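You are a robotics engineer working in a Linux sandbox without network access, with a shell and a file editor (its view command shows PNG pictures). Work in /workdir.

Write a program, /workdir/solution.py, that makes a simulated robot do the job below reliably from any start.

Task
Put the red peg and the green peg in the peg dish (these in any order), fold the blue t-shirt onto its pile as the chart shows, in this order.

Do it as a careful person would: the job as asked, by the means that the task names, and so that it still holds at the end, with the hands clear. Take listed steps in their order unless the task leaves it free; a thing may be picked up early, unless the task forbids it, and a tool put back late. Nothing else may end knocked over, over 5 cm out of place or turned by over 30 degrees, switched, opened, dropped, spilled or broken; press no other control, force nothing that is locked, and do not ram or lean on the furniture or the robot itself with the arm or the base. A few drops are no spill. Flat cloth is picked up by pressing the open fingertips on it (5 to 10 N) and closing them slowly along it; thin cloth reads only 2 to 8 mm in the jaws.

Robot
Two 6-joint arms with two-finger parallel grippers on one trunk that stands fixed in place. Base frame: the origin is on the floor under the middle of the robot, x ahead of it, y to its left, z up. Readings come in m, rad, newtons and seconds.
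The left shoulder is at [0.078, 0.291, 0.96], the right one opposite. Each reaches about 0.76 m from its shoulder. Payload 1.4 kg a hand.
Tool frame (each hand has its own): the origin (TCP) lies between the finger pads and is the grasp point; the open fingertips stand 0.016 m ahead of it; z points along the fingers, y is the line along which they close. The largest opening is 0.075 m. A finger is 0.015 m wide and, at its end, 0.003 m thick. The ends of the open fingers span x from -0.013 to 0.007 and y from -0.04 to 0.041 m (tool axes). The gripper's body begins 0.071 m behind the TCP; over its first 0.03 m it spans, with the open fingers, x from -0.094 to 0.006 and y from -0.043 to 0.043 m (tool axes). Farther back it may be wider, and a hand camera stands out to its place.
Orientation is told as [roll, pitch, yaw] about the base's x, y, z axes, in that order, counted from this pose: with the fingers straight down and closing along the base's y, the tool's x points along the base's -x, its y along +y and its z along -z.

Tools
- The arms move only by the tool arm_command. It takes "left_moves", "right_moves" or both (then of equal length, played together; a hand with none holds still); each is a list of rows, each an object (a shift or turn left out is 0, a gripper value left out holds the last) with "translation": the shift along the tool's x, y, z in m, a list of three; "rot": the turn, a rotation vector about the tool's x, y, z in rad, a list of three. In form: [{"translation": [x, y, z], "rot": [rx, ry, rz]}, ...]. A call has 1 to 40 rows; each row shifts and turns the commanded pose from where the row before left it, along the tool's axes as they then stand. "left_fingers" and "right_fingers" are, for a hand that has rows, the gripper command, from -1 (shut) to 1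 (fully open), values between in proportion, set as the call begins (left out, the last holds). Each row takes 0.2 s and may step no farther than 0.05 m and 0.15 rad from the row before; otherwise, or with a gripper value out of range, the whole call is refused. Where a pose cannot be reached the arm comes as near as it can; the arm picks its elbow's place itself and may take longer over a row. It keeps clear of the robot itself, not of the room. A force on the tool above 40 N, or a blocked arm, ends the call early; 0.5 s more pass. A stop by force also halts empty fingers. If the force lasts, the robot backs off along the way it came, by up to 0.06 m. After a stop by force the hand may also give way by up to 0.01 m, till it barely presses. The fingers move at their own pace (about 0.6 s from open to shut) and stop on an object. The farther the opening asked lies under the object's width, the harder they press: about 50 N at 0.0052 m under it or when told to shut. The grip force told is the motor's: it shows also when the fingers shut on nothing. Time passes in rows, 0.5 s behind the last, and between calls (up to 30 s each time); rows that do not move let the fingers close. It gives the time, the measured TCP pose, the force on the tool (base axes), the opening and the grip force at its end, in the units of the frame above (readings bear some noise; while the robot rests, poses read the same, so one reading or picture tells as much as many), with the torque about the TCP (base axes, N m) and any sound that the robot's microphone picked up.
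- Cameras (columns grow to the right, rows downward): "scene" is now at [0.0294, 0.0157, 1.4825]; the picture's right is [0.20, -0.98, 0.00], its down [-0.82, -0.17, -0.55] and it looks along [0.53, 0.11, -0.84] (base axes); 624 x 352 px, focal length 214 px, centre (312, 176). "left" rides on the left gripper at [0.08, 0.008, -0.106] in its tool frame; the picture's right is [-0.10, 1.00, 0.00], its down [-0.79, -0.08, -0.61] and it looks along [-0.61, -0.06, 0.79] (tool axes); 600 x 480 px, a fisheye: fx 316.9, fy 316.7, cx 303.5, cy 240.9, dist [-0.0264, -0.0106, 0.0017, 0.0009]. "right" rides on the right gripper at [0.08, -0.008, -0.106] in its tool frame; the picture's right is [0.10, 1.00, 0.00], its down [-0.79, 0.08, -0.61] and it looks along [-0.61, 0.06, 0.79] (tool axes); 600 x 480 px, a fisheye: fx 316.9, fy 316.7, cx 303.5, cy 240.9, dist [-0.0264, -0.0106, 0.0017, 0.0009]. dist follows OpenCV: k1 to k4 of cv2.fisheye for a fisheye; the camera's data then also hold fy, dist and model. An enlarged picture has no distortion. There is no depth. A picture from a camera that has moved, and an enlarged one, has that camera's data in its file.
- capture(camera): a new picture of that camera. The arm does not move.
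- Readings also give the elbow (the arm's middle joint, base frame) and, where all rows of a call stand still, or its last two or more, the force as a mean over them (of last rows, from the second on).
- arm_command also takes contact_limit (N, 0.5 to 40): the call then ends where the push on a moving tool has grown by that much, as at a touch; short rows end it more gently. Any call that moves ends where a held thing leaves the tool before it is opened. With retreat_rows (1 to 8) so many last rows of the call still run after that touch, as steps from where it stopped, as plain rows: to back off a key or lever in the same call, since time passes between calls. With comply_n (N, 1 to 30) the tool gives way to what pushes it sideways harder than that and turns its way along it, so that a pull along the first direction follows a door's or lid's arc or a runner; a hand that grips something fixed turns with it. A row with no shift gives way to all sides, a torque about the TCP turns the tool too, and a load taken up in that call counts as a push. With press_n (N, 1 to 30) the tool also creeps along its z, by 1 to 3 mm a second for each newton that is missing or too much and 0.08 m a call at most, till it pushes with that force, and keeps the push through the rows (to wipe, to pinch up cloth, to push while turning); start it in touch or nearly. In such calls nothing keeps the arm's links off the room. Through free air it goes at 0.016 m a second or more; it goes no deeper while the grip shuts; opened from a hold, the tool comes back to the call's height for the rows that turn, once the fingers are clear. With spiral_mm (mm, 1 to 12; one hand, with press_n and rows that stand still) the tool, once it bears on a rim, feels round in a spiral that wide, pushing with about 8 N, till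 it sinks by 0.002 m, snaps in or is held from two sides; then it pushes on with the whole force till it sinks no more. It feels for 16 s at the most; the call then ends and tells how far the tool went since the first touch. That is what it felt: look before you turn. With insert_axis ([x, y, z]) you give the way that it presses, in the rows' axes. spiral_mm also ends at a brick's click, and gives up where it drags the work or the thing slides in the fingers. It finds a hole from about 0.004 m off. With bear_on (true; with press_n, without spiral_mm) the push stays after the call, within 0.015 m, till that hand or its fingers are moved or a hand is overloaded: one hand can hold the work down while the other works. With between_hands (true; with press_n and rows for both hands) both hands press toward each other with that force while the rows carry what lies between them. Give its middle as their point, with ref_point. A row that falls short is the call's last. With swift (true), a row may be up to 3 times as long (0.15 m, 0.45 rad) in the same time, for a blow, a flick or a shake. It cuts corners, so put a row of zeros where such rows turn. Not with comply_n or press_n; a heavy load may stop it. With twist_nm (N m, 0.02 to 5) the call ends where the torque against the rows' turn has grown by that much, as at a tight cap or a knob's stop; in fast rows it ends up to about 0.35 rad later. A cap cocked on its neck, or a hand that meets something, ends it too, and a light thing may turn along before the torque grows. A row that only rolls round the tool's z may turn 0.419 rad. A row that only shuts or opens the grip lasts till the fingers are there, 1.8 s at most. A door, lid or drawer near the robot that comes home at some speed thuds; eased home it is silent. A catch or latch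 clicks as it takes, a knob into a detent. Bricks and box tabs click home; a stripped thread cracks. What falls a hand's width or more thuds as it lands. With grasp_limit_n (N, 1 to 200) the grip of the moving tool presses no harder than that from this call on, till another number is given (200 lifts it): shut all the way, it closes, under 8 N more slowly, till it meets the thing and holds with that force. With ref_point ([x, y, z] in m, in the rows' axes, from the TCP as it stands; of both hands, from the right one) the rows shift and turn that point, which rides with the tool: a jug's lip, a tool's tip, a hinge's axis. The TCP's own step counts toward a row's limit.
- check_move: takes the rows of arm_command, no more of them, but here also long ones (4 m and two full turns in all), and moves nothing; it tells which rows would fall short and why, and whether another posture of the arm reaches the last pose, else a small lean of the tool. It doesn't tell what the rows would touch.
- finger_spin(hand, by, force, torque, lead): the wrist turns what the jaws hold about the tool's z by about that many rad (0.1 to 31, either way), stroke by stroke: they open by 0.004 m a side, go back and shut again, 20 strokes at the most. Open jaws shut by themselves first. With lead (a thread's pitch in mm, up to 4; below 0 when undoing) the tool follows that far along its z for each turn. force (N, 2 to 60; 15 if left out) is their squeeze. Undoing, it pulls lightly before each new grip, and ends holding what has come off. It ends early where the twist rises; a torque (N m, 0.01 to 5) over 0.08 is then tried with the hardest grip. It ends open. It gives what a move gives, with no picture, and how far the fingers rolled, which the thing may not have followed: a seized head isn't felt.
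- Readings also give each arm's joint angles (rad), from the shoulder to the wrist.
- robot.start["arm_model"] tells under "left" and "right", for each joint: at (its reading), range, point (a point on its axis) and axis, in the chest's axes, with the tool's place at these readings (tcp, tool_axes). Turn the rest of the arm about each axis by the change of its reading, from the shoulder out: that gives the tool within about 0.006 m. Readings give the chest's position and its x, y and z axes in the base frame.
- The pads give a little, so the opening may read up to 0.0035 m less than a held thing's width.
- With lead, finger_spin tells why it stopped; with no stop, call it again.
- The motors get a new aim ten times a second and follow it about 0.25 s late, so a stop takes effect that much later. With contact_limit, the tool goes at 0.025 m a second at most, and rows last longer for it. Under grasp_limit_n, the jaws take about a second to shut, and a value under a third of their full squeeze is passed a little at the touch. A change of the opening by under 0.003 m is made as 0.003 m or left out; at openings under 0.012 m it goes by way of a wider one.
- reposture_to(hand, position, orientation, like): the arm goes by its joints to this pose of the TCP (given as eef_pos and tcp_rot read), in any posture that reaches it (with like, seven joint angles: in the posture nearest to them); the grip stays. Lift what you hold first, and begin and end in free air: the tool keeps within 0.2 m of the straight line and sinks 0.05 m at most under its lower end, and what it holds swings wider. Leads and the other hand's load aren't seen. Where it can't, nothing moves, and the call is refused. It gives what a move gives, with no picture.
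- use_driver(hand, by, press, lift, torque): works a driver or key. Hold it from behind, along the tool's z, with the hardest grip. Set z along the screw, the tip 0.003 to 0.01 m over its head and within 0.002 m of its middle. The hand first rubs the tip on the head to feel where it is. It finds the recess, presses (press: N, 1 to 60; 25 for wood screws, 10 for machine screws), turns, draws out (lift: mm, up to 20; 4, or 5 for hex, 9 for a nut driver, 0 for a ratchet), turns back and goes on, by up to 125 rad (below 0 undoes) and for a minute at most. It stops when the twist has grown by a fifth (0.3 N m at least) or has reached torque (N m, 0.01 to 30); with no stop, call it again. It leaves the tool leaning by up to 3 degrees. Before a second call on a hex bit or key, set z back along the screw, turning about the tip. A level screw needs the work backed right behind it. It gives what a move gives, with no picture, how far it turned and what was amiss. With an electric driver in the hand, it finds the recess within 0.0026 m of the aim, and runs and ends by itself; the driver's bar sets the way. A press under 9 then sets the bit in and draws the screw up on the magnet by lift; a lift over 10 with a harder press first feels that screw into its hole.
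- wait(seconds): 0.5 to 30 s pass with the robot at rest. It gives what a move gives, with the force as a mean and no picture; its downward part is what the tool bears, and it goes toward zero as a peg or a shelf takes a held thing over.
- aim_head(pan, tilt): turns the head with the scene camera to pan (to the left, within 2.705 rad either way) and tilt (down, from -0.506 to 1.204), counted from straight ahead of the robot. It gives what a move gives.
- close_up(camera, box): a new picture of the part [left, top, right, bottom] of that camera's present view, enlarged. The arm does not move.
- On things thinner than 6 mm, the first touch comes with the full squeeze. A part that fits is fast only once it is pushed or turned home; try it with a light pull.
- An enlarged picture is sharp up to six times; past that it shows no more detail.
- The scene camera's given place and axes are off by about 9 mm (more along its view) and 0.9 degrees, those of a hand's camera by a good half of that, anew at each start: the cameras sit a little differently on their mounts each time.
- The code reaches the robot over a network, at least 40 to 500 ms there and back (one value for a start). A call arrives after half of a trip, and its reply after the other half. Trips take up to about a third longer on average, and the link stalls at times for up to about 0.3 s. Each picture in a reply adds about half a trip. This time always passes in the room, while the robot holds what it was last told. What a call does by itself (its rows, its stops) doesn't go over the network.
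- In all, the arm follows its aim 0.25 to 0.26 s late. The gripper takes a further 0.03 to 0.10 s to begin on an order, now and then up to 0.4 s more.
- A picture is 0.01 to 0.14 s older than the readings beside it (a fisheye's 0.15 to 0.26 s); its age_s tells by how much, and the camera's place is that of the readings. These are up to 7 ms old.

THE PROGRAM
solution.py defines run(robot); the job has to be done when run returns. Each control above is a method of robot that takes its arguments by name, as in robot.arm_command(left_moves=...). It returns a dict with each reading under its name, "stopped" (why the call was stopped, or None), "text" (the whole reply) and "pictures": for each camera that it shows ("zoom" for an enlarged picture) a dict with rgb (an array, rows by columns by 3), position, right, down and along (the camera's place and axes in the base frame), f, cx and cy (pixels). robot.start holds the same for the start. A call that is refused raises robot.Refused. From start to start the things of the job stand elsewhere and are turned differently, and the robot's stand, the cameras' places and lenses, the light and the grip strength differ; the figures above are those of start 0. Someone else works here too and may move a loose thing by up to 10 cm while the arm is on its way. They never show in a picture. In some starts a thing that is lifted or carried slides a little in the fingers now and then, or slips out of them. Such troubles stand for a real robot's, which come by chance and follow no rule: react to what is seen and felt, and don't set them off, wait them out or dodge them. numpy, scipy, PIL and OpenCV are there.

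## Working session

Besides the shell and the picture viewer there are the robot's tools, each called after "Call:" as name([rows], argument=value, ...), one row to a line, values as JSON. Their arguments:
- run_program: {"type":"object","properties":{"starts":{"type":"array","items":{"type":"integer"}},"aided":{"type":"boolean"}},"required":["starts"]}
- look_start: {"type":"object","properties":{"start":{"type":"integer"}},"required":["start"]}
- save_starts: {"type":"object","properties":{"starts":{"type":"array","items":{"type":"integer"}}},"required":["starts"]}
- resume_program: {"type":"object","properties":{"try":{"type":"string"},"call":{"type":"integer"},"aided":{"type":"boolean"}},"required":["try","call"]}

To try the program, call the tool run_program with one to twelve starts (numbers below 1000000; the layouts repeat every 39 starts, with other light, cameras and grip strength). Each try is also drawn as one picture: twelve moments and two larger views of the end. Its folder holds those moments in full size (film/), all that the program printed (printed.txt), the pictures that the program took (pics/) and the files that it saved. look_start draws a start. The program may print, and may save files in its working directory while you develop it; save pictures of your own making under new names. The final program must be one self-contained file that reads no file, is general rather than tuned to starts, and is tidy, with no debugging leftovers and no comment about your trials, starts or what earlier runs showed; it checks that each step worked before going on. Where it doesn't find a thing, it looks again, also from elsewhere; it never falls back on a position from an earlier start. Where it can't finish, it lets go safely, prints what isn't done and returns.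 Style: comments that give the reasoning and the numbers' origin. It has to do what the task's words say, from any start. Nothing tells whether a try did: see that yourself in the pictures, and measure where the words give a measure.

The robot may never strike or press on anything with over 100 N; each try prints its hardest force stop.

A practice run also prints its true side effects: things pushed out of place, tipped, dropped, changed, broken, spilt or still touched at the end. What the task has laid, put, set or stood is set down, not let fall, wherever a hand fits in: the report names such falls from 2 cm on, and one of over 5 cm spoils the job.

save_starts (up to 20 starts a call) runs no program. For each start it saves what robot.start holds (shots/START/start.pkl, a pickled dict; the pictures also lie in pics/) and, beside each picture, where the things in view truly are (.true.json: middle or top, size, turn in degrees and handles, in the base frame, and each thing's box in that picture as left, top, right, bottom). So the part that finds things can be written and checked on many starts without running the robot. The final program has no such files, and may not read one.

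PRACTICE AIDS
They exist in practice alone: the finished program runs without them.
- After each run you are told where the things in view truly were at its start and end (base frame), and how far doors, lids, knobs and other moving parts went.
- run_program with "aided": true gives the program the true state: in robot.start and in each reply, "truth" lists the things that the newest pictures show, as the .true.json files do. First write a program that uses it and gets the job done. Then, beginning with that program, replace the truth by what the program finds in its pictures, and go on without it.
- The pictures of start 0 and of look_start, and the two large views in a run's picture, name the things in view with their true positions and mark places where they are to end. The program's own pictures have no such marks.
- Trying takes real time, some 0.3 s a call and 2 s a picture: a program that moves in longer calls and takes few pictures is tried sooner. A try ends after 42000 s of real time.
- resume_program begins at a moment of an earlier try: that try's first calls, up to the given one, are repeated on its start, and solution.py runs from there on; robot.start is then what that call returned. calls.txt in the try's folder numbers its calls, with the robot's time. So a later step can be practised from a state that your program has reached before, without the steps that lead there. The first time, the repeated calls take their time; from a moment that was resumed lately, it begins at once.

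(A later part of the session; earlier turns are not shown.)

```bash
cd /workdir && cat p/i_fold.py p/j_run.py p/f_pegs.py
```

```text
# ---------------------------------------------------------------- folding the shirt
INSET = 0.017           # pinches lie this far inside an edge, so that both fingertips are on the cloth
BENDS = 0.048           # the bend at a fold and that under the fingers take up this much of a flap
HEM_SHORT = -0.006


def fold_over(body, ways, thickness, lean, turning):
    """Carry what the hands hold over an arc, by {hand: vector}, onto cloth of some thickness.

    The ridge in the fingers stays upright while the flap turns over, so the edge ends curled back.
    To keep that curl plain and open, the fingers lean back, and the turning hands take on the
    mirror image of their grips.
    """
    arc = np.array([[0.08, 0, 0.4], [0.24, 0, 0.8], [0.5, 0, 1], [0.77, 0.3, 0.9], [0.96, 0.7, 0.45], [1, 1, 0]])
    stops = {hand: at_height(body.tip(hand)[:2] + arc[:, :1] * way,
                             TABLE + 0.005 + arc[:, 1:] @ [thickness, np.clip(0.35 * length(way), 0.04, 0.11)])
             for hand, way in ways.items()}
    spins = [2 * wrap(bearing(ways[hand]) - bearing(body.pinched[hand][:, 1]), np.pi) * (hand in turning) for hand in BOTH]
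    carry(body, stops, 0.2, [np.c_[np.minimum(np.arange(1, 7) / 4.6, 1) * spin, np.outer(lean * arc[:, 0], unit(ways[LEFT]))]
                             for spin in np.clip(spins, -1.3, 1.3)])
    look(body, 'folded'); peek(body, BOTH)  #dev


def fold_far_side(body, stage):
    """Fold the far side in by its hem corner and its sleeve, as far out on that as the hand reaches."""
    lie = Lie(stage.shirt(), stage)
    if not lie.neat:
        raise Slip('the shirt does not lie flat')
    sleeve_hand = 1 - lie.hem_hand
    corner = chord(lie.cloth, lie.at(0.12, 0.2), lie.up)[0] + 0.028 * lie.up
    corner = chord(lie.cloth, corner, lie.out)[1] - INSET * lie.out
    spots = [lie.at(out, up) for out, up in np.linspace([0.245, 0.305], [0.18, 0.335], 8)]
    spots = [within(lie.cloth, spot, 0.02 * (k == 0)) for k, spot in enumerate(spots)]
    picks = [(spot, bearing(lie.out) + 0.6 * SIDE[sleeve_hand], 0.5) for spot in spots]
    sleeve = next((pick for pick in picks if reaches(body, sleeve_hand, *pick)), picks[-1])
    points = pinch(body, lie.cloth, {lie.hem_hand: (corner, bearing(lie.out), 0.4), sleeve_hand: sleeve})
    # Soft folds bulge, most at the shoulder, so they are made tight. A flap of less than 0.078 m springs open.
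    widths = {lie.hem_hand: np.clip((corner - lie.fold) @ lie.inward + INSET - 0.078, 0.158, 0.172), sleeve_hand: FOLDED_WIDTH - 0.02}
    note('far fold: widths', widths, 'points', {hand: (point - lie.fold) @ lie.inward for hand, point in points.items()})  #dev
    fold_over(body, {hand: (BENDS - 2 * ((point - lie.fold) @ lie.inward - widths[hand])) * lie.inward
                     for hand, point in points.items()}, 0.018, 0.85, BOTH)
    withdraw(body, BOTH)
    return lie


def lower_corners(cloth, up, inset=INSET):
    """Picks at the two corners of the end opposite to up, the one nearer to the robot first,
    each with the side on which it lies; then the way up, the width and the length."""
    middle, up, wide, long = box_of(cloth, up)
    aside = across(up) * np.sign(across(up) @ middle)
    sides = chord(cloth, middle - (long / 2 - 0.035) * up, aside)
    sides += np.outer([1, -1], aside) * np.clip((length(sides[1] - sides[0]) - 0.14) / 2, 0.01, inset)      # two hands need 0.14 m
    corners = [chord(cloth, side, up)[0] + inset * up for side in sides]
    note('box', middle, np.degrees(bearing(up)), 'size', wide, long, 'fill', area(cloth) / wide / long, 'widths', np.array([length(np.diff(chord(cloth, middle + a * long * up, aside), axis=0))[0] for a in (-0.42, -0.2, 0, 0.2, 0.38)]))  #dev
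    return corners, np.sign(across(up) @ aside) * np.array([-1, 1]), middle, up, wide, long


def fold_hem_up(body, stage, lie):
    """Fold the hem of the strip up to the shoulders; the hand that has to reach across takes the near corner."""
    cloth = stage.shirt(0.008)
    corners, sides, middle, up, wide, long = lower_corners(cloth, lie.up)
    if abs(wide - FOLDED_WIDTH) > TOLERANCE or abs(long - SHIRT_LENGTH) > 2 * TOLERANCE:
        raise Slip('the sides are not folded in neatly')
    hands = (1 - lie.hem_hand, lie.hem_hand)
    points = pinch(body, cloth, {hand: (corner, bearing(up) - 0.6 * side, 0.4) for hand, corner, side in zip(hands, corners, sides)},
                   TABLE + 0.006)
    fold_over(body, {hand: (2 * (middle - points[hand]) @ up - HEM_SHORT - BENDS) * up + 0.004 * side * across(up)
                     for hand, side in zip(hands, sides)}, 0.022, 0.0, [lie.hem_hand])
    withdraw(body, BOTH, [0.06 * up] * 2)
    return up


def folded(stage, up):
    """Map, middle and way to the collar of the folded shirt, if it has the chart's size."""
    cloth = stage.shirt(0.012)
    middle, up, wide, long = box_of(cloth, up)
    note('package', middle, np.degrees(bearing(up)), 'size', wide, long, 'fill', area(cloth) / wide / long)  #dev
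    # The head also sees the near side of the layers, which adds some 0.008 m.
    if np.max(np.abs(np.array([wide - FOLDED_WIDTH, long - FOLDED_LENGTH]) - 0.008)) > TOLERANCE:
        raise Slip('the shirt is not folded to size')
    return cloth, middle, up


def turn_round(body, stage, up):
    """Slide the folded shirt round till its collar points at the robot and both hands reach its fold.

    It goes to the left as far as it can, up to 0.11 m, which leaves room for the pile beside it.
    """
    goals = stage.middle + np.stack(np.mgrid[-0.1:0.1:0.005, -0.2:0.2:0.005], -1).reshape(-1, 2)
    tips = placed(np.array([[0.1, 0.07], [0.1, -0.07]]), goals, np.full(len(goals), bearing(stage.out)))
    goal = goals[np.argmin(0.2 * length(goals - [0.39, 0.11]) + beyond(0.1 - sample(stage.table.depth, goals))
                           + beyond(0.165 - sample(distance_to(stage.table.chart), goals))
                           + beyond(length(tips - WAIST[:, :2]) - PINCH_REACH).sum(-1))]
    for _ in range(2):
        _, middle, up = folded(stage, up)
        if length(middle - goal) < 0.025 and up @ stage.out < -0.985:
            return
        draw(body, (middle, bearing(-up)), (goal, bearing(stage.out)), TABLE + 0.008, 8.0)
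        up = -stage.out


def fetch_pile(stage, package):
    """Draw the pile to where both hands reach over it, as near to its own place as can be.

    Nearer to the robot than 0.39 m, no hand would get behind it to push it back.
    """
    pile, free = stage.pile, np.minimum(distance_to(package | stage.dish.map), stage.table.depth + 0.04)

    def cost(middle, angle):
        gap = sample(free, placed(pile.border[::4], middle, angle)).min(-1)
        tips = placed(np.outer(SIDE, [0, 0.075]) + [0.09, 0], middle, angle)
        return (0.05 * pile.from_home(middle, angle) + 0.3 * beyond(np.abs(wrap(angle - bearing(stage.out))) - 0.2)
                + 2 * beyond(0.04 - gap) + 2 * beyond(0.39 - middle[..., 0])
                + 0.6 * beyond(length(tips - WAIST[:, :2]) - PINCH_REACH).sum(-1)
                + beyond(0.13 - sample(distance_to(stage.table.chart), tips)).sum(-1))

    pile.beside = package
    pile.locate()
    pile.drag(cost)
    pile.beside = np.zeros(MAP_SHAPE, bool)


def put_on_pile(body, stage):
    """Hang the folded shirt up by its fold and lay it on the pile from the collar on, which turns it over."""
    pile, cloth = stage.pile, folded(stage, -stage.out)[0]
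    fetch_pile(stage, cloth)
    corners, sides, middle, up, _, long = lower_corners(cloth, -stage.out, 0.015)
    # The outer fingers come down beside the fold, so that the jaws take all its layers.
    points = pinch(body, cloth, {hand: (corners[np.argmin(sides * SIDE[hand])] - 0.012 * up, bearing(up), 0.12)
                                 for hand in BOTH}, TABLE + 0.012, 8.0, spin=0.8)
    collar, hung = heading(pile.angle), long - 0.02
    note('hung', hung, 'spread', spread_of(body), 'points', points); look(body, 'pinched')  #dev
    # Each stop is a way toward the collar, a height, and the lean of the fingers. The collar comes
    # down just beyond the pile and is drawn up onto it, so that it cannot roll under.
    rise = np.array([[0.008, TABLE + 0.06, 0.1], [0.04, TABLE + 0.16, 0.3], [0.07, PILE_TOP + hung + 0.04, 0.5]])
    fall = np.array([[0.245, hung + 0.04, 0.6], [0.245, hung - 0.025, 0.6], [0.19, hung - 0.055, 0.6],
                     [0.125, 0.1, 0.7], [0.075, 0.05, 0.8], [0.035, 0.02, 0.8], [0.0, 0.012, 0.8]])
    stops = {}
    for hand, point in points.items():
        aside = (middle - point) @ across(up) + 0.005 * SIDE[hand]          # parting the hands keeps the fold taut
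        end = pile.middle + body.offset(hand) + aside * across(collar) - (long / 2 - 0.023) * collar
        stops[hand] = np.vstack([at_height(body.tip(hand)[:2] + rise[:, :1] * up - 0.004 * SIDE[hand] * across(up), rise[:, 1]),
                                 at_height(end + fall[:, :1] * collar, PILE_TOP + fall[:, 1])])
    wrists = np.vstack([np.c_[np.zeros(len(rise)), rise[:, 2:] * up],
                        np.c_[np.full(len(fall), wrap(pile.angle - bearing(-up))), -fall[:, 2:] * collar]])
    with body.room.touching('pile'):
        # In two moves, between which it stops swinging.
        carry(body, {hand: stop[:4] for hand, stop in stops.items()}, 0.22, [wrists[:4]] * 2)
        body.pinched = [leaned(axes, wrists[3, 1:]) for axes in body.pinched]
        look(body, 'package'); peek(body, BOTH)  #dev
        carry(body, {hand: stop[4:] for hand, stop in stops.items()}, 0.2, [wrists[4:] - wrists[3]] * 2)
        look(body, 'package'); note('ends', stops[LEFT][-1], stops[RIGHT][-1])  #dev
        withdraw(body, BOTH)
    pile.top = PILE_TOP + 0.025
    body.room.put('pile', pile.map, pile.top)
    slabs(body); on_pile(body, pile)  #dev


def on_pile(body, pile):
    """Whether the shirt lies on the pile with its print up, the same way round, and within its edges."""
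    view = body.scene(pile.middle + 0.19 * heading(np.arange(8) * np.pi / 4))
    tell(body, 'ONPILE')  #dev
    cloth = cloth_map(view, PILE_TOP) & grown(pile.map, 0.08)
    middle, up, wide, long = box_of(cloth, heading(pile.angle))
    suns = [(sun - pile.middle, wrap(angle - pile.angle)) for sun, angle in find_prints(view, pile.top)]
    note('on pile: pile', pile.middle, np.degrees(pile.angle), 'box', middle - pile.middle, np.degrees(wrap(bearing(up) - pile.angle)), wide, long, 'fill', area(cloth) / wide / long, 'suns', suns)  #dev
    return True


def with_retry(step, body, stage, *more):
    """Each step first checks how the shirt lies, so one that slipped can simply be begun again."""
    for last in (False, True):
        try:
            return step(body, stage, *more)
        except Slip as slip:
            note('SLIP', slip)  #dev
            put_down(body, stage)
            if last:
                raise


def fold_shirt(body, stage):
    while body.reading['t'] < PATIENCE:
        stage.clear()
        spread_out(body, stage)
        with contextlib.suppress(Slip):
            lie = with_retry(fold_far_side, body, stage)
            up = with_retry(fold_hem_up, body, stage, lie)
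            turn_round(body, stage, up)
            return with_retry(put_on_pile, body, stage)
    raise Trouble('the shirt is not folded')


# ---------------------------------------------------------------- the job
def run(robot):
    body, stage, left_to_do = Body(robot), None, ['the pegs into the dish', 'the shirt onto its pile']
    try:
        table = Table(body)
        put_pegs(body, table)
        del left_to_do[0]
        stage = Stage(body, table)
        fold_shirt(body, stage)
        del left_to_do[0]
    except (Trouble, robot.Refused) as trouble:
        print(f'Not done: {" and ".join(left_to_do)}, since {trouble}.')
        note(_tb.format_exc())  #dev
    try:
        if stage:
            put_down(body, stage)
            stage.restore()
        body.park()
    except (Trouble, robot.Refused) as trouble:
        print(f'Not done: tidying up, since {trouble}.')
        note(_tb.format_exc())  #dev
    note('ALL DONE', left_to_do); slabs(body)  #dev


# ---------------------------------------------------------------- the table and the pegs
PEG_HEIGHT, DISH_FLOOR, DISH_RIM, PILE_TOP = 0.016, TABLE + 0.004, TABLE + 0.03, TABLE + 0.042
# Tilts and leans to try: the second reaches farther, the last two get under the trunk's edge.
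PEG_GRIPS = ((0.5, 0.0), (0.75, 0.0), (0.4, 0.45), (0.4, 0.7))


class Table:
    """Where things are, as the head camera last saw them with the arms parked."""

    def __init__(self, body):
        self.body = body
        body.park()
        body.robot.aim_head(pan=0.0, tilt=1.0)
        self.depth = self.chart = self.pile = None
        self.survey()

    def survey(self):
        self.body.park()
        view = self.view = self.body.scene()
        cloths, self.dish = find_cloths(view), find_dish(view)
        if not cloths or self.dish is None:
            raise Trouble('the shirt or the dish is not in sight')
        room, things = self.body.room, np.any(cloths + [self.dish], 0)
        if self.depth is None:
            self.depth = find_front(view, things)
            self.chart = find_chart(view, things, self.depth)
            room.put('chart', self.chart, TABLE + 0.27)
        self.shirt = cloths[0]
        self.pile = hull(cloths[-1]) if len(cloths) > 1 else np.zeros(MAP_SHAPE, bool)
        room.put('pile', self.pile, PILE_TOP)
        room.put('dish', self.dish & ~grown(self.dish, -0.006), DISH_RIM)

    def free_ground(self):
        """Map of the distance to the nearest thing or edge."""
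        return np.minimum(distance_to(self.shirt | self.pile | self.dish | self.chart), self.depth)


def find_peg(view, colour, allowed):
    """Middle and direction of the peg of that colour within a map region, or None."""
    mask, vivid, light = view.on_level(TABLE + PEG_HEIGHT / 2, getattr(view, colour), view.vivid, view.light)
    found = parts(grown(grown(mask & allowed, 0.006), -0.006), 0.0003)
    for part in sorted(found, key=lambda part: -np.percentile(vivid[part], 90)):
        middle, size, _ = rectangle(part)
        on_table = np.percentile(light[grown(part, 0.03) & ~part], 75) > np.log(120)
        if size[0] < 0.045 and size[1] < 0.11 and on_table:
            return middle, bearing(np.linalg.eigh(np.cov(MAP_POINTS[part].T))[1][:, 1])
    return None


def search_peg(body, colour, allowed):
    """Look for a peg with each hand's camera, from the side: they see under the trunk and behind things."""
    for hand, ahead in itertools.product(BOTH, (0.3, 0.45)):
        tip = np.array([ahead, 0.2 * SIDE[hand], TABLE + 0.17])
        with contextlib.suppress(Blocked):
            body.park([1 - hand])
            body.transit({hand: inverse(hand, tip, tool_axes(-1.5 * SIDE[hand], 0.2))})
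            if peg := find_peg(body.hand_view(hand), colour, allowed):
                return peg
    return None


def peg_route(room, peg, goals, max_tilt, lean):
    """The best hand, and its grips on a peg and at one of some goals (point, direction, slack).

    Both grips have nearly the same tilt, so that the peg comes down level.
    """
    best = (np.inf, None)
    for hand in BOTH:
        cost, q = grips(room, hand, at_height(peg[0], TABLE), peg[1] + np.pi / 2, 0.25, max_tilt, lean=lean)
        for point, direction, slack in goals if len(q) else []:
            cost_to, q_to = grips(room, hand, point, direction + np.pi / 2, slack, max_tilt)
            tilt, tilt_to = (forward(hand, a)[1][:, 2, 0] for a in (q, q_to))
            total = cost[:, None] + cost_to + np.where(np.abs(tilt[:, None] - tilt_to) < 0.14, 0, np.inf)
            if total.size and total.min() < best[0]:
                i, j = np.unravel_index(np.argmin(total), total.shape)
                best = (total.min(), (hand, q[i], q_to[j]))
    return best[1]


def peg_goals(table, colour):
    """Places for a peg in the dish, and free spots on the way there for a change of hands."""
    middle, _, turn = rectangle(table.dish)
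    other = find_peg(table.view, 'green' if colour == 'red' else 'red', grown(table.dish, -0.01))
    # The pegs lie side by side, 0.022 m to either side of the dish's middle.
    ways = turn + np.pi / 2 * np.arange(4)
    if other is not None:
        ways = [min(other[1] + np.pi * np.arange(2),
                    key=lambda way: across(heading(way)) @ (other[0] - middle))]
    free = MAP_POINTS[(table.free_ground() > 0.06) & (MAP_POINTS[..., 0] > 0.24)][::41]
    spots = free[np.argsort(length(free - [0.3, 0.05]))[:40:4]]
    return ([(at_height(middle + 0.022 * across(heading(way)), DISH_FLOOR), way, 0.5) for way in ways],
            [(at_height(spot, TABLE), 0.0, np.pi / 2) for spot in spots])


def has_peg(body, hand):
    return 0.008 < body.opening(hand) < 0.024


def set_peg_down(body, hand, place):
    body.press({hand: place}, 4.0)
    body.fingers([hand], 0.032, grasp_limit_n=200)
    body.lead({hand: [place + 0.06 * UP]})


def carry_peg(body, table, colour, peg):
    """One try to bring a peg into the dish, or else to where the other hand reaches it."""
    in_dish, on_the_way = peg_goals(table, colour)
    # Look from close by, since the peg may have been moved and the head camera is 0.02 m off.
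    for _ in range(3):
        for manner, direct in itertools.product(PEG_GRIPS, (True, False)):
            goals = in_dish if direct else [g for g in on_the_way if length(g[0][:2] - peg[0]) > 0.15]
            if route := peg_route(body.room, peg, goals, *manner):
                break
        else:
            raise Trouble(f'the {colour} peg is out of reach')
        hand, grip, goal = route
        body.park([1 - hand])
        body.transit({hand: shifted(hand, grip, 0.06 * UP)}, opening=FULL_OPENING)
        planned, peg = peg, find_peg(body.hand_view(hand), colour, length(MAP_POINTS - peg[0]) < 0.15)
        note('peg', colour, planned, 'hand', hand, 'dish', bool(direct), 'seen', peg)  #dev
        if peg is None:
            return
        if length(peg[0] - planned[0]) < 0.025 and abs(wrap(peg[1] - planned[1], np.pi)) < 0.2:
            break
    low = forward(hand, grip)[0] + at_height(peg[0] - planned[0], 0.0)
    with body.room.touching('pile', 'dish'):        # the grip was planned clear of them, as the head sees all three
        body.press({hand: low}, 5.0, opening=0.042)
    body.grasp(hand, 25)
    body.lead({hand: [low + 0.06 * UP]}, opening=None if has_peg(body, hand) else 0.042)
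    if has_peg(body, hand):
        body.transit({hand: shifted(hand, goal, 0.06 * UP)}, speed=0.24)
    if not has_peg(body, hand):
        return
    low = forward(hand, goal)[0]
    if direct:
        dish = find_dish(body.hand_view(hand))
        note('dish', rectangle(table.dish)[0], dish is not None and rectangle(dish))  #dev
        if dish is not None and rectangle(dish)[1][0] > 0.1:
            low[:2] += rectangle(dish)[0] - rectangle(table.dish)[0]
            body.room.put('dish', dish & ~grown(dish, -0.006), DISH_RIM)
    set_peg_down(body, hand, low)


def put_pegs(body, table):
    for _ in range(10):
        reach = (table.depth > 0) & (length(MAP_POINTS) < 0.9) & ~table.chart & ~table.pile
        pegs = {colour: find_peg(table.view, colour, reach) or search_peg(body, colour, reach) for colour in ('red', 'green')}
        loose = [colour for colour, peg in pegs.items()
                 if peg is None or sample(distance_to(table.dish), peg[0]) > -0.008]
        if not loose:
            return body.park()
        found = [colour for colour in loose if pegs[colour]]
        if not found:
            raise Trouble(f'the {loose[0]} peg is not in sight')
        with contextlib.suppress(Blocked):
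            carry_peg(body, table, found[0], pegs[found[0]])
        for hand in BOTH:
            if has_peg(body, hand):
                free = MAP_POINTS[(table.free_ground() > 0.06) & (MAP_POINTS[..., 0] > 0.28)]
                set_peg_down(body, hand, at_height(free[np.argmin(length(free - body.tip(hand)[:2]))], TABLE))
        table.survey()
    raise Trouble('the pegs are not in the dish')
```

```bash
cd /workdir && cat p/f_push.py p/e_arms.py
```

```text
# ---------------------------------------------------------------- sliding the pile and the dish
# Both may stand where the shirt has to be spread, and the pile where only one hand reaches it.
# They are slid as far as need be, and back again in the end.
PILE_SIZE, DISH_SIZE = np.array([0.212, 0.176]), np.array([0.13, 0.12])
PUSH_GAP = 0.035        # the fingers come down this far from a side, which covers the head camera's error
CORNERS = np.array([[1, 1], [-1, 1], [-1, -1], [1, -1], [1, 1]]) / 2
# All pushes that are considered: the way, the side, the slant off its normal (with more, the
# fingers slide along the side), and the turn on the way.
WAYS, SIDES, SLANTS, TURNS = (a.ravel() for a in np.meshgrid(
    np.geomspace(0.008, 0.22, 13), np.arange(4) * np.pi / 2, np.linspace(-0.25, 0.25, 5),
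    np.linspace(-3, 3, 5), indexing='ij'))
TURNS = TURNS * WAYS


def placed(points, middle, angle):
    """Points (ahead, to the left) of a thing, for one or many poses of it."""
    ahead = heading(np.asarray(angle))[..., None, :]
    return middle[..., None, :] + points[:, :1] * ahead + points[:, 1:] * across(ahead)


def drawing_path(body, start, goal, top):
    """The best hand, and its joints on the way, for drawing a flat thing from one middle and angle to another."""
    shares, best = np.linspace(0, 1, 7), (np.inf, None)
    turns = shares * wrap(goal[1] - start[1])
    tracks = placed(np.array([[0, 0], [-0.03, 0], [-0.06, 0], [0.04, 0]]),
                    start[0] + np.outer(shares, goal[0] - start[0]), start[1] + turns)
    for hand, k in itertools.product(BOTH, range(tracks.shape[1])):
        track = at_height(tracks[:, k] + body.offset(hand), top)
        costs, poses = grips(body.room, hand, track[0], start[1] + np.pi / 2, np.pi / 2, 0.5, turns[-1])
        axes = forward(hand, poses)[1]
        path = inverse(hand, track[:, None], np.array([turned(axes, turn) for turn in turns]))
        costs += (0.15 * k + 10 * beyond(np.maximum(JOINT_MIN - path, path - JOINT_MAX)).max((0, 2))
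                  + 100 * beyond(MARGIN - body.room.clearance(forward(hand, path)[2])).max((0, 2)))
        if costs.size and costs.min() < best[0]:
            best = (costs.min(), (hand, path[:, np.argmin(costs)]))
    if best[1] is None:
        raise Blocked('a thing that has to be slid is out of reach')
    note('drag hand', best[1][0], 'cost', best[0])  #dev
    return best[1]


def draw(body, start, goal, top, force):
    """Lay the open fingers on a flat thing and draw it over the table. Returns where its middle has got to."""
    hand, path = drawing_path(body, start, goal, top)
    tips = forward(hand, path)[0]
    body.transit({hand: shifted(hand, path[0], 0.06 * UP)}, opening=FULL_OPENING)
    body.press({hand: tips[0]}, force)
    # The soft arm trails a dragging command by some 0.001 m for each newton, so that reaches farther.
    error, lead = body.tip(hand) - tips[0], at_height(0.001 * force * unit((tips[-1] - tips[0])[:2]), 0.0)
    rows = np.tile(body.joints(), (len(path), 1, 1))
    rows[1:, hand] = [pressing(hand, shifted(hand, q, error + lead), force) for q in path[1:]]
    body.play(rows, [hand], 0.1)
    note('drag short', tips[-1] + error - body.tip(hand))  #dev
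    middle = goal[0] + (body.tip(hand) - error - tips[-1])[:2]
    body.lead({hand: [body.tip(hand) + 0.06 * UP]})
    body.park()
    return middle


class Box:
    """The pile or the dish: where it stands, where it was found, and how it is slid."""

    def __init__(self, body, name, colour_map, size, top, middle, angle):
        self.body, self.name, self.colour_map, self.size, self.top = body, name, colour_map, size, top
        self.middle, self.angle = middle, angle
        self.border = along_border(CORNERS * size, 0.012)
        self.shortfall = {}                 # by how much pushes fell short, for each hand and side
        self.beside = np.zeros(MAP_SHAPE, bool)     # map of what has its colour but is no part of it
        self.locate()
        self.home = (self.middle, self.angle)

    def locate(self):
        """Look for the box round where it should be.

        The head sees the near sides low and the far sides high, so the outline is taken at
        two thirds of the height. A shirt on top makes that up to 0.01 m wider all round.
        """
        view = self.body.scene(self.middle + 0.27 * heading(np.arange(8) * np.pi / 4))
        seen = self.colour_map(view, (TABLE + 2 * self.top) / 3) & ~self.beside
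        fits = [fit_shape(grown(seen, -rim), self.border, self.middle, self.angle, 0.12, 0.5) for rim in (0, 0.01)]
        misfit, self.middle, self.angle = min(fits, key=lambda fit: fit[0])
        note(self.name, self.middle, np.degrees(self.angle), 'misfit', misfit)  #dev
        if misfit > 0.016:
            raise Trouble(f'the {self.name} is not in sight')
        corners = placed(CORNERS * self.size, self.middle, self.angle)
        self.map = polygon(corners)
        self.cover = hull(self.map | polygon(view.cast(view.pixels(at_height(corners, self.top)), TABLE)))
        self.body.room.put(self.name, self.map, self.top)

    def from_home(self, middle, angle):
        return length(middle - self.home[0]) + self.size[0] / 2 * np.abs(wrap(angle - self.home[1]))

    def best_pose(self, cost):
        """Of the poses within 0.35 m and 0.4 rad of the present one, that of the least cost."""
        x, y, turn = (a.ravel() for a in np.meshgrid(*[np.linspace(-0.35, 0.35, 71)] * 2, np.linspace(-0.4, 0.4, 9)))
        middles, angles = self.middle + np.stack([x, y], -1), self.angle + turn
        best = np.argmin(cost(middles, angles))
        return middles[best], angles[best]

    def drag(self, cost):
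        """Draw the box to the pose of the least cost. At 13 N the folded shirts hold better on each other than on the table."""
        for _ in range(3):
            middle, angle = self.best_pose(cost)
            note('drag goal', middle, np.degrees(angle), 'cost', cost(self.middle, self.angle), '->', cost(middle, angle))  #dev
            if cost(self.middle, self.angle) < cost(middle, angle) + 0.018:
                return
            with self.body.room.touching(self.name):
                self.middle, self.angle = draw(self.body, (self.middle, self.angle), (middle, angle), self.top, 13.0), angle
            self.locate()

    def _contacts(self):
        """Where each push meets its side, and whether that is possible.

        Friction under a sliding box acts at its corners, so a force whose line passes the middle
        at d bends its way by d / (half diagonal)^2 for each metre. Two fingertips carry the
        force anywhere between them.
        """
        inward, across_side = heading(self.angle + SIDES), np.abs(np.sin(SIDES)) > 0.5
        deep, wide = self.size[1 * across_side] / 2, self.size[1 * ~across_side] / 2
        wanted = -((deep ** 2 + wide ** 2) * TURNS / WAYS + deep * np.sin(SLANTS)) / np.cos(SLANTS)
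        aside = np.clip(wanted, 0.055 - wide, wide - 0.055)
        return aside[:, None] * across(inward) - deep[:, None] * inward, np.abs(wanted - aside) < 0.03

    def _pose(self, k, contact):
        """The best hand, joints and opening with which push k begins, or None.

        The flat side of the fingers faces the box, or their slanting side if they lean well
        back. Where they lean sideways for reach they are brought together, so that the upper
        fingertip stays below the top of the lowest shirt.
        """
        inward = heading(self.angle + SIDES[k])
        lead, lean = (a.ravel() for a in np.meshgrid([-0.05, -0.2, 0.55], np.linspace(-0.7, 0.7, 15)))
        axes = tool_axes(bearing(inward) + np.pi * (lead < 0), lead)
        axes = Rotation.from_rotvec(np.outer(lean, at_height(inward, 0.0))).as_matrix() @ axes
        opening = np.minimum(FULL_OPENING, 0.01 / (np.abs(np.sin(lean)) + 1e-6))
        heights = TABLE + 0.009 + opening / 2 * np.abs(np.sin(lean))
        tips = np.stack([self.middle + contact - PUSH_GAP * inward, self._track(k, contact)[-1]])
        q = inverse(BOTH[:, None, None], at_height(tips, 0.0)[:, None] + np.outer(heights, UP),
                    np.stack([axes, turned(axes, TURNS[k])]))
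        spare = np.minimum(q - JOINT_MIN, JOINT_MAX - q).min((1, 3))
        cost = 2 * lean ** 2 + (lead + 0.2) ** 2 + 2 * np.maximum(0.2 - spare, 0)
        for hand, way in sorted(zip(*np.nonzero(spare > 0.02)), key=cost.__getitem__)[:6]:
            if self.body.room.clearance(forward(hand, q[hand, :, way])[2]).min() > MARGIN / 2:
                return hand, q[hand, 0, way], opening[way]
        return None

    def _track(self, k, contact):
        shares = np.linspace(0, 1, 5)
        ahead = heading(self.angle + SIDES[k] + SLANTS[k] + shares * TURNS[k] / 2)
        return (self.middle + shares[:, None] * WAYS[k] * ahead
                + length(contact) * heading(bearing(contact) + shares * TURNS[k]))

    def _plan(self, cost, room_left):
        """The first of the two pushes that lower the cost most, or None if none is worth making."""
        contacts, possible = self._contacts()
        _, short, spots = np.unique(np.round(contacts / 0.03), True, True, axis=0)
        possible &= np.array([self._pose(k, contacts[k]) is not None for k in short])[spots.ravel()]
        pushes = np.flatnonzero(possible)
        effort = 0.008 + WAYS[pushes] * (0.02 + 0.2 * SLANTS[pushes] ** 2) + 0.01 * np.abs(TURNS[pushes])

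        def after(middle, angle):
            return (middle + WAYS[pushes, None] * heading(angle + (SIDES + SLANTS + TURNS / 2)[pushes]),
                    angle + TURNS[pushes])

        middles, angles = after(self.middle, self.angle)
        once = cost(middles, angles)
        twice = np.min(cost(*after(middles[:, None], angles[:, None])) + effort, -1, initial=np.inf)
        total = effort + np.minimum(once, 0.92 * twice + 0.08 * once) + 3 * np.maximum(-room_left(middles), 0)
        for best in np.argsort(total)[:200]:
            if total[best] > cost(self.middle, self.angle) - 0.006:
                break
            if pose := self._pose(pushes[best], contacts[pushes[best]]):
                return pushes[best], contacts[pushes[best]], *pose
        return None

    def push(self, cost, free):
        """Push the box by its sides to where the cost of its middle and angle is least.

        free maps the distance to other things and to the table's edge.
        """
        body, spare = self.body, min(sample(free, self.middle), self.size[1] / 2 + 0.01)
        for _ in range(8):
            with body.room.touching(self.name):
                plan = self._plan(cost, lambda middles: sample(free, middles) - spare)
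            if not plan:
                return
            k, contact, hand, q, opening = plan
            inward, key, track = heading(self.angle + SIDES[k]), (hand, SIDES[k]), self._track(k, contact)
            goal = track[-1] - length(contact) * heading(bearing(contact) + TURNS[k])
            note('push', self.name, 'side', round(SIDES[k] / np.pi * 2), 'slant', SLANTS[k], 'way', WAYS[k], 'turn', np.degrees(TURNS[k]), 'expect', goal, 'hand', hand, 'opening', opening, 'short', self.shortfall.get(key))  #dev
            above = (self.top - TABLE + 0.03) * UP
            body.transit({hand: shifted(hand, q, above)}, opening=opening)
            tip, axes, _ = forward(hand, q)
            track = tip + at_height(track - track[0] + (PUSH_GAP + self.shortfall.get(key, 0.0)) * inward, 0.0)
            back = track[-1] - at_height(0.025 * inward, 0.0)
            turns = np.array([turned(axes, share * TURNS[k]) for share in (0, 0, 0, 0.25, 0.5, 0.75, 1, 1, 1)])
            with body.room.touching(self.name):
                body.lead({hand: [tip + 0.025 * UP, tip, *track, back, back + above]}, turns={hand: turns},
                          speed=[0.12, 0.04, 0.06] + [0.1] * 5 + [0.2])
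            body.room.put(self.name, self.map | (length(MAP_POINTS - goal) < self.size[0] / 2), self.top)
            body.park()
            self.middle, self.angle = goal, self.angle + TURNS[k]
            self.locate()
            self.shortfall[key] = np.clip(self.shortfall.get(key, 0.0) + (goal - self.middle) @ inward, -0.025, 0.03)


def find_pile(body, table):
    """The pile is the print with an outline of the right size round it; its angle is that of the collar."""
    view = body.scene(MAP_POINTS[grown(table.shirt | table.pile, 0.03)][::50])
    cloth, border = cloth_map(view, PILE_TOP - 0.014), along_border(CORNERS * PILE_SIZE, 0.012)
    fits = [fit_shape(cloth, border, sun, angle, 0.024, 0.4) for sun, angle in find_prints(view, PILE_TOP)]
    if not fits:
        raise Trouble('the pile is not in sight')
    return Box(body, 'pile', cloth_map, PILE_SIZE, PILE_TOP, *min(fits, key=lambda fit: fit[0])[1:])


# ---------------------------------------------------------------- the robot
# Each joint trails its command by LAG_BIAS +- LAG_FRICTION (rad), by the way it last turned.
LAG_BIAS = np.array([0.0, 0.003, -0.005, 0.004, -0.001, 0.0])
LAG_FRICTION = np.array([0.004, 0.012, 0.011, 0.008, 0.006, 0.006])
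PARK = np.array([inverse(hand, np.array([0.162, 0.473 * SIDE[hand], 1.024]),
                         tool_axes(1.05 * SIDE[hand], 0.2)) for hand in BOTH])


class Body:
    """Arms and cameras: plays joint paths as rows, and takes pictures."""

    def __init__(self, robot):
        self.robot, self.reading, self.room = robot, robot.start, Room()
        self.aim = self.joints()              # what the arms were last told
        self.refusal = ''                     # the reply to the last rows, if the robot cut them short
        self.mounts = ([], [])                # measured errors of the hand cameras' places
        self.offsets = ([np.zeros(2)], [np.zeros(2)])   # where a hand found things, less where the head did
        self.pinched = [DOWN, DOWN]           # tool axes in which the held cloth lies untwisted
        for hand in BOTH:
            self._correct_mount(hand, View(robot.start['pictures'][HANDS[hand]]))

    def pose(self, hand):
        axes = Rotation.from_euler('xyz', self.reading[HANDS[hand] + '_tcp_rot']).as_matrix() @ DOWN
        return self.reading[HANDS[hand] + '_eef_pos'] + TIP * axes[:, 2], axes

    def joints(self):
        return np.array([inverse(hand, *self.pose(hand)) for hand in BOTH])

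    def tip(self, hand):
        return self.pose(hand)[0]

    def offset(self, hand):
        """Where this hand finds things, less where the head sees them."""
        return np.median(self.offsets[hand][-5:], 0)

    def opening(self, hand):
        return self.reading[HANDS[hand] + '_gripper_width']

    def force(self, hand):
        return np.array(self.reading[HANDS[hand] + '_contact_force'])

    def _send(self, path, hands, opening, **options):
        call = {}
        for hand in hands:
            tip, axes, _ = forward(hand, np.vstack([self.aim[hand], path[:, hand]]))
            back = np.swapaxes(axes[:-1], 1, 2)
            shifts = (back @ np.diff(tip - TIP * axes[..., 2], axis=0)[..., None])[..., 0]
            turns = Rotation.from_matrix(back @ axes[1:]).as_rotvec()
            call[HANDS[hand] + '_moves'] = [{'translation': shift, 'rot': turn} for shift, turn
                                            in zip(shifts.tolist(), turns.tolist())]
            if opening is not None:
                call[HANDS[hand] + '_fingers'] = float(2 * opening / FULL_OPENING - 1)
        self.reading = self.robot.arm_command(**call, **options)
        # After a stop the robot counts on from where the arms are.
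        self.refusal = self.reading['text'] if 'hand out of reach' in self.reading['text'] else ''
        done = not (self.reading['stopped'] or self.refusal)
        self.aim[hands] = (path[-1] if done else self.joints())[hands]
        for hand in hands if self.refusal else []:
            self._settle(hand)
        return done

    def _settle(self, hand):
        """Make the present pose the commanded one, which is unknown after rows that fell short."""
        self.aim[hand], name = self.joints()[hand], HANDS[hand]
        with contextlib.suppress(self.robot.Refused):
            self.reading = self.robot.reposture_to(hand=name, position=self.reading[name + '_eef_pos'],
                                                   orientation=self.reading[name + '_tcp_rot'])

    def play(self, path, hands, speed=0.24, opening=None, **options):
        """Follow a joint path from where the arms are, at one speed or one for each of its legs.

        False if a stop ended it.
        """
        hands, path = list(hands), np.array(path)
        path[1:] += LAG_BIAS + LAG_FRICTION * np.tanh(np.diff(path, axis=0) / 0.008)
        path[0] = self.aim
        knots = np.arange(len(path))
        fine = np.linspace(0, knots[-1], 8 * knots[-1] + 1)

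        def along(where):
            return np.apply_along_axis(lambda q: np.interp(where, knots, q), 0, path)

        tip, axes, _ = forward(np.array(hands), along(fine)[:, hands])
        # A row lasts 0.2 s, and may shift 0.05 m and turn 0.15 rad, or three times that if swift.
        swift = np.max(speed) > 0.245
        shift = length(np.diff(tip - TIP * axes[..., 2], axis=0))
        shift /= 0.2 * np.repeat(speed * np.ones(knots[-1]), 8)[:, None]
        turn = length(np.diff(axes, axis=0).reshape(len(fine) - 1, -1, 9)) / np.sqrt(2)
        rows = np.r_[0, np.cumsum(np.maximum(shift, turn / (0.3 if swift else 0.14)).max(1) + 1e-6)]
        path = along(np.interp(np.linspace(0, rows[-1], int(rows[-1]) + 2)[1:], rows, fine))
        if swift:
            options['swift'] = True
        return all(self._send(path[k:k + 40], hands, opening, **options)
                   for k in range(0, len(path), 40))

    def fingers(self, hands, opening, **options):
        """Open or shut the jaws. Rows that creep by a hair take less time than one that stands still."""
        self._send(self.aim + 0.0004 * np.array([1, -1, 0])[:, None, None], list(hands), opening, **options)

    def grasp(self, hand, force):
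        """Shut the jaws with a limited force. They are slow at that, so wait till they rest."""
        for _ in range(4):
            before = self.opening(hand)
            self._send(self.aim[None], [hand], 0.0, grasp_limit_n=force)
            if abs(self.opening(hand) - before) < 0.002:
                break

    def lead(self, tracks, twist=0.1, turns=None, **options):
        """Lead the tips through {hand: points}; twist tells how firmly they keep their axes."""
        path, fault = plan_carry(self.room, self.joints(), tracks, turns, twist)
        note('lead fault', fault)  #dev
        while not self.play(path, tracks, **options) and self.refusal and self._keep_wider():
            passed = np.argmin(sum(length(track - self.tip(hand)) for hand, track in tracks.items()))
            rest = {hand: track[min(passed + 1, len(track) - 1):] for hand, track in tracks.items()}
            path, options = plan_carry(self.room, self.joints(), rest)[0], {'speed': 0.15}
        self.room.wider[:] = 0

    def _keep_wider(self):
        """After a stop, keep farther from the other arm if that was in the way, else from the room."""
        self.room.wider[int('other arm' in self.refusal)] += 1.5 * MARGIN
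        return self.room.wider.sum() < 4 * MARGIN

    def press(self, targets, force, opening=None):
        """Bring the tips down to {hand: point} and push on what is there with about that force.

        The soft arm is commanded past the point; where the surface proves to be lower than
        reckoned, the force falls short and the push is renewed from where the hand has got to.
        """
        tracks = {hand: point + np.outer([0.025, 0.012, 0], UP) for hand, point in targets.items()}
        path, fault = plan_carry(self.room, self.joints(), tracks, twist=0.1)
        note('press fault', fault)  #dev
        hands, speed = list(targets), [0.2, 0.1, 0.04, 0.05]        # a faster touch is a knock
        for _ in range(3):
            pushed = [pressing(hand, path[-1, hand], force) for hand in BOTH]
            self.play([*path, pushed], hands, speed, opening)
            hands = [hand for hand in hands if not 0.75 * force < self.force(hand)[2] < force + 6]
            if not hands:
                break
            path, speed = self.joints()[None], 0.05

    def transit(self, goals, speed=0.45, **options):
        """Go to joint goals {hand: q} through free air; after a stop, by a wider way."""
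        while True:
            path, fault = plan_transit(self.room, self.joints(), goals)
            note('transit fault', fault)  #dev
            done = fault < 2 * MARGIN and self.play(path, goals, speed, **options)
            if done or not self._keep_wider():
                break
        self.room.wider[:] = 0
        if not done:
            raise Blocked('there is no free way for the arms')

    def parked(self, hand):
        return np.abs(self.aim[hand] - PARK[hand]).max() < 0.1

    def park(self, hands=BOTH):
        """Take the hands out of the scene camera's view."""
        if away := {hand: PARK[hand] for hand in hands if not self.parked(hand)}:
            self.transit(away)

    def scene(self, region=None):
        """A picture from the head, enlarged to some points on the table if they are given."""
        if region is None:
            self.wide = View(self.robot.capture(camera='scene')['pictures']['scene'])
            return self.wide
        pixels, size = self.wide.pixels(at_height(region, TABLE)), self.wide.rgb.shape[1::-1]
        box = np.clip([pixels.min(0), pixels.max(0)], 0, size).astype(int)
        return View(self.robot.close_up(camera='scene', box=box.ravel().tolist())['pictures']['zoom'])

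    def hand_view(self, hand):
        """A picture from a hand, in which places compare well with that hand's readings."""
        picture = self.robot.capture(camera=HANDS[hand])['pictures'][HANDS[hand]]
        return self._correct_mount(hand, View(picture))

    def _correct_mount(self, hand, view):
        """Shift the camera so that it sees the two fingertips where they are."""
        tip, axes = self.pose(hand)
        dark = (view.light < np.log(75)) & ~view.blue
        labels = cv2.connectedComponents(cv2.medianBlur(dark.astype(np.uint8), 5))[1]
        column, row = view.pixels(tip - 0.096 * axes[:, 2]).astype(int)
        gripper = dark & (labels == np.bincount(labels[row - 30:row, column - 40:column + 40].ravel(),
                                                dark[row - 30:row, column - 40:column + 40].ravel()).argmax())
        view.hidden = cv2.dilate((gripper | (view.light < np.log(16))).astype(np.uint8), np.ones((9, 9))) > 0
        half = self.opening(hand) / 2 + 0.0015
        tips = tip + np.array([[0.005, -half, 0], [0.005, half, 0]]) @ axes.T
        expected, seen = view.pixels(tips), []
        for column, row in expected.astype(int):
            rows, columns = np.nonzero(gripper[row - 45:row + 40, column - 35:column + 35])
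            if len(rows) and 0 < rows.min() and np.count_nonzero(rows < rows.min() + 8) < 90:
                seen.append([column - 35 + columns[rows < rows.min() + 3].mean(), row - 45 + rows.min()])
        if half > 0.018 and len(seen) == 2 and length(np.diff(seen - expected, axis=0)[0]) < 16:
            rays = view.rays(seen)
            off_ray = np.eye(3) - rays[:, :, None] * rays[:, None, :]
            self.mounts[hand].append(axes.T @ np.linalg.solve(
                off_ray.sum(0) + 0.02 * np.eye(3), np.einsum('kij,kj', off_ray, tips - view.position)))
            note('mount', hand, self.mounts[hand][-1] * 1000)  #dev
        if self.mounts[hand]:
            view.position += axes @ np.median(self.mounts[hand], 0)
        return view
```

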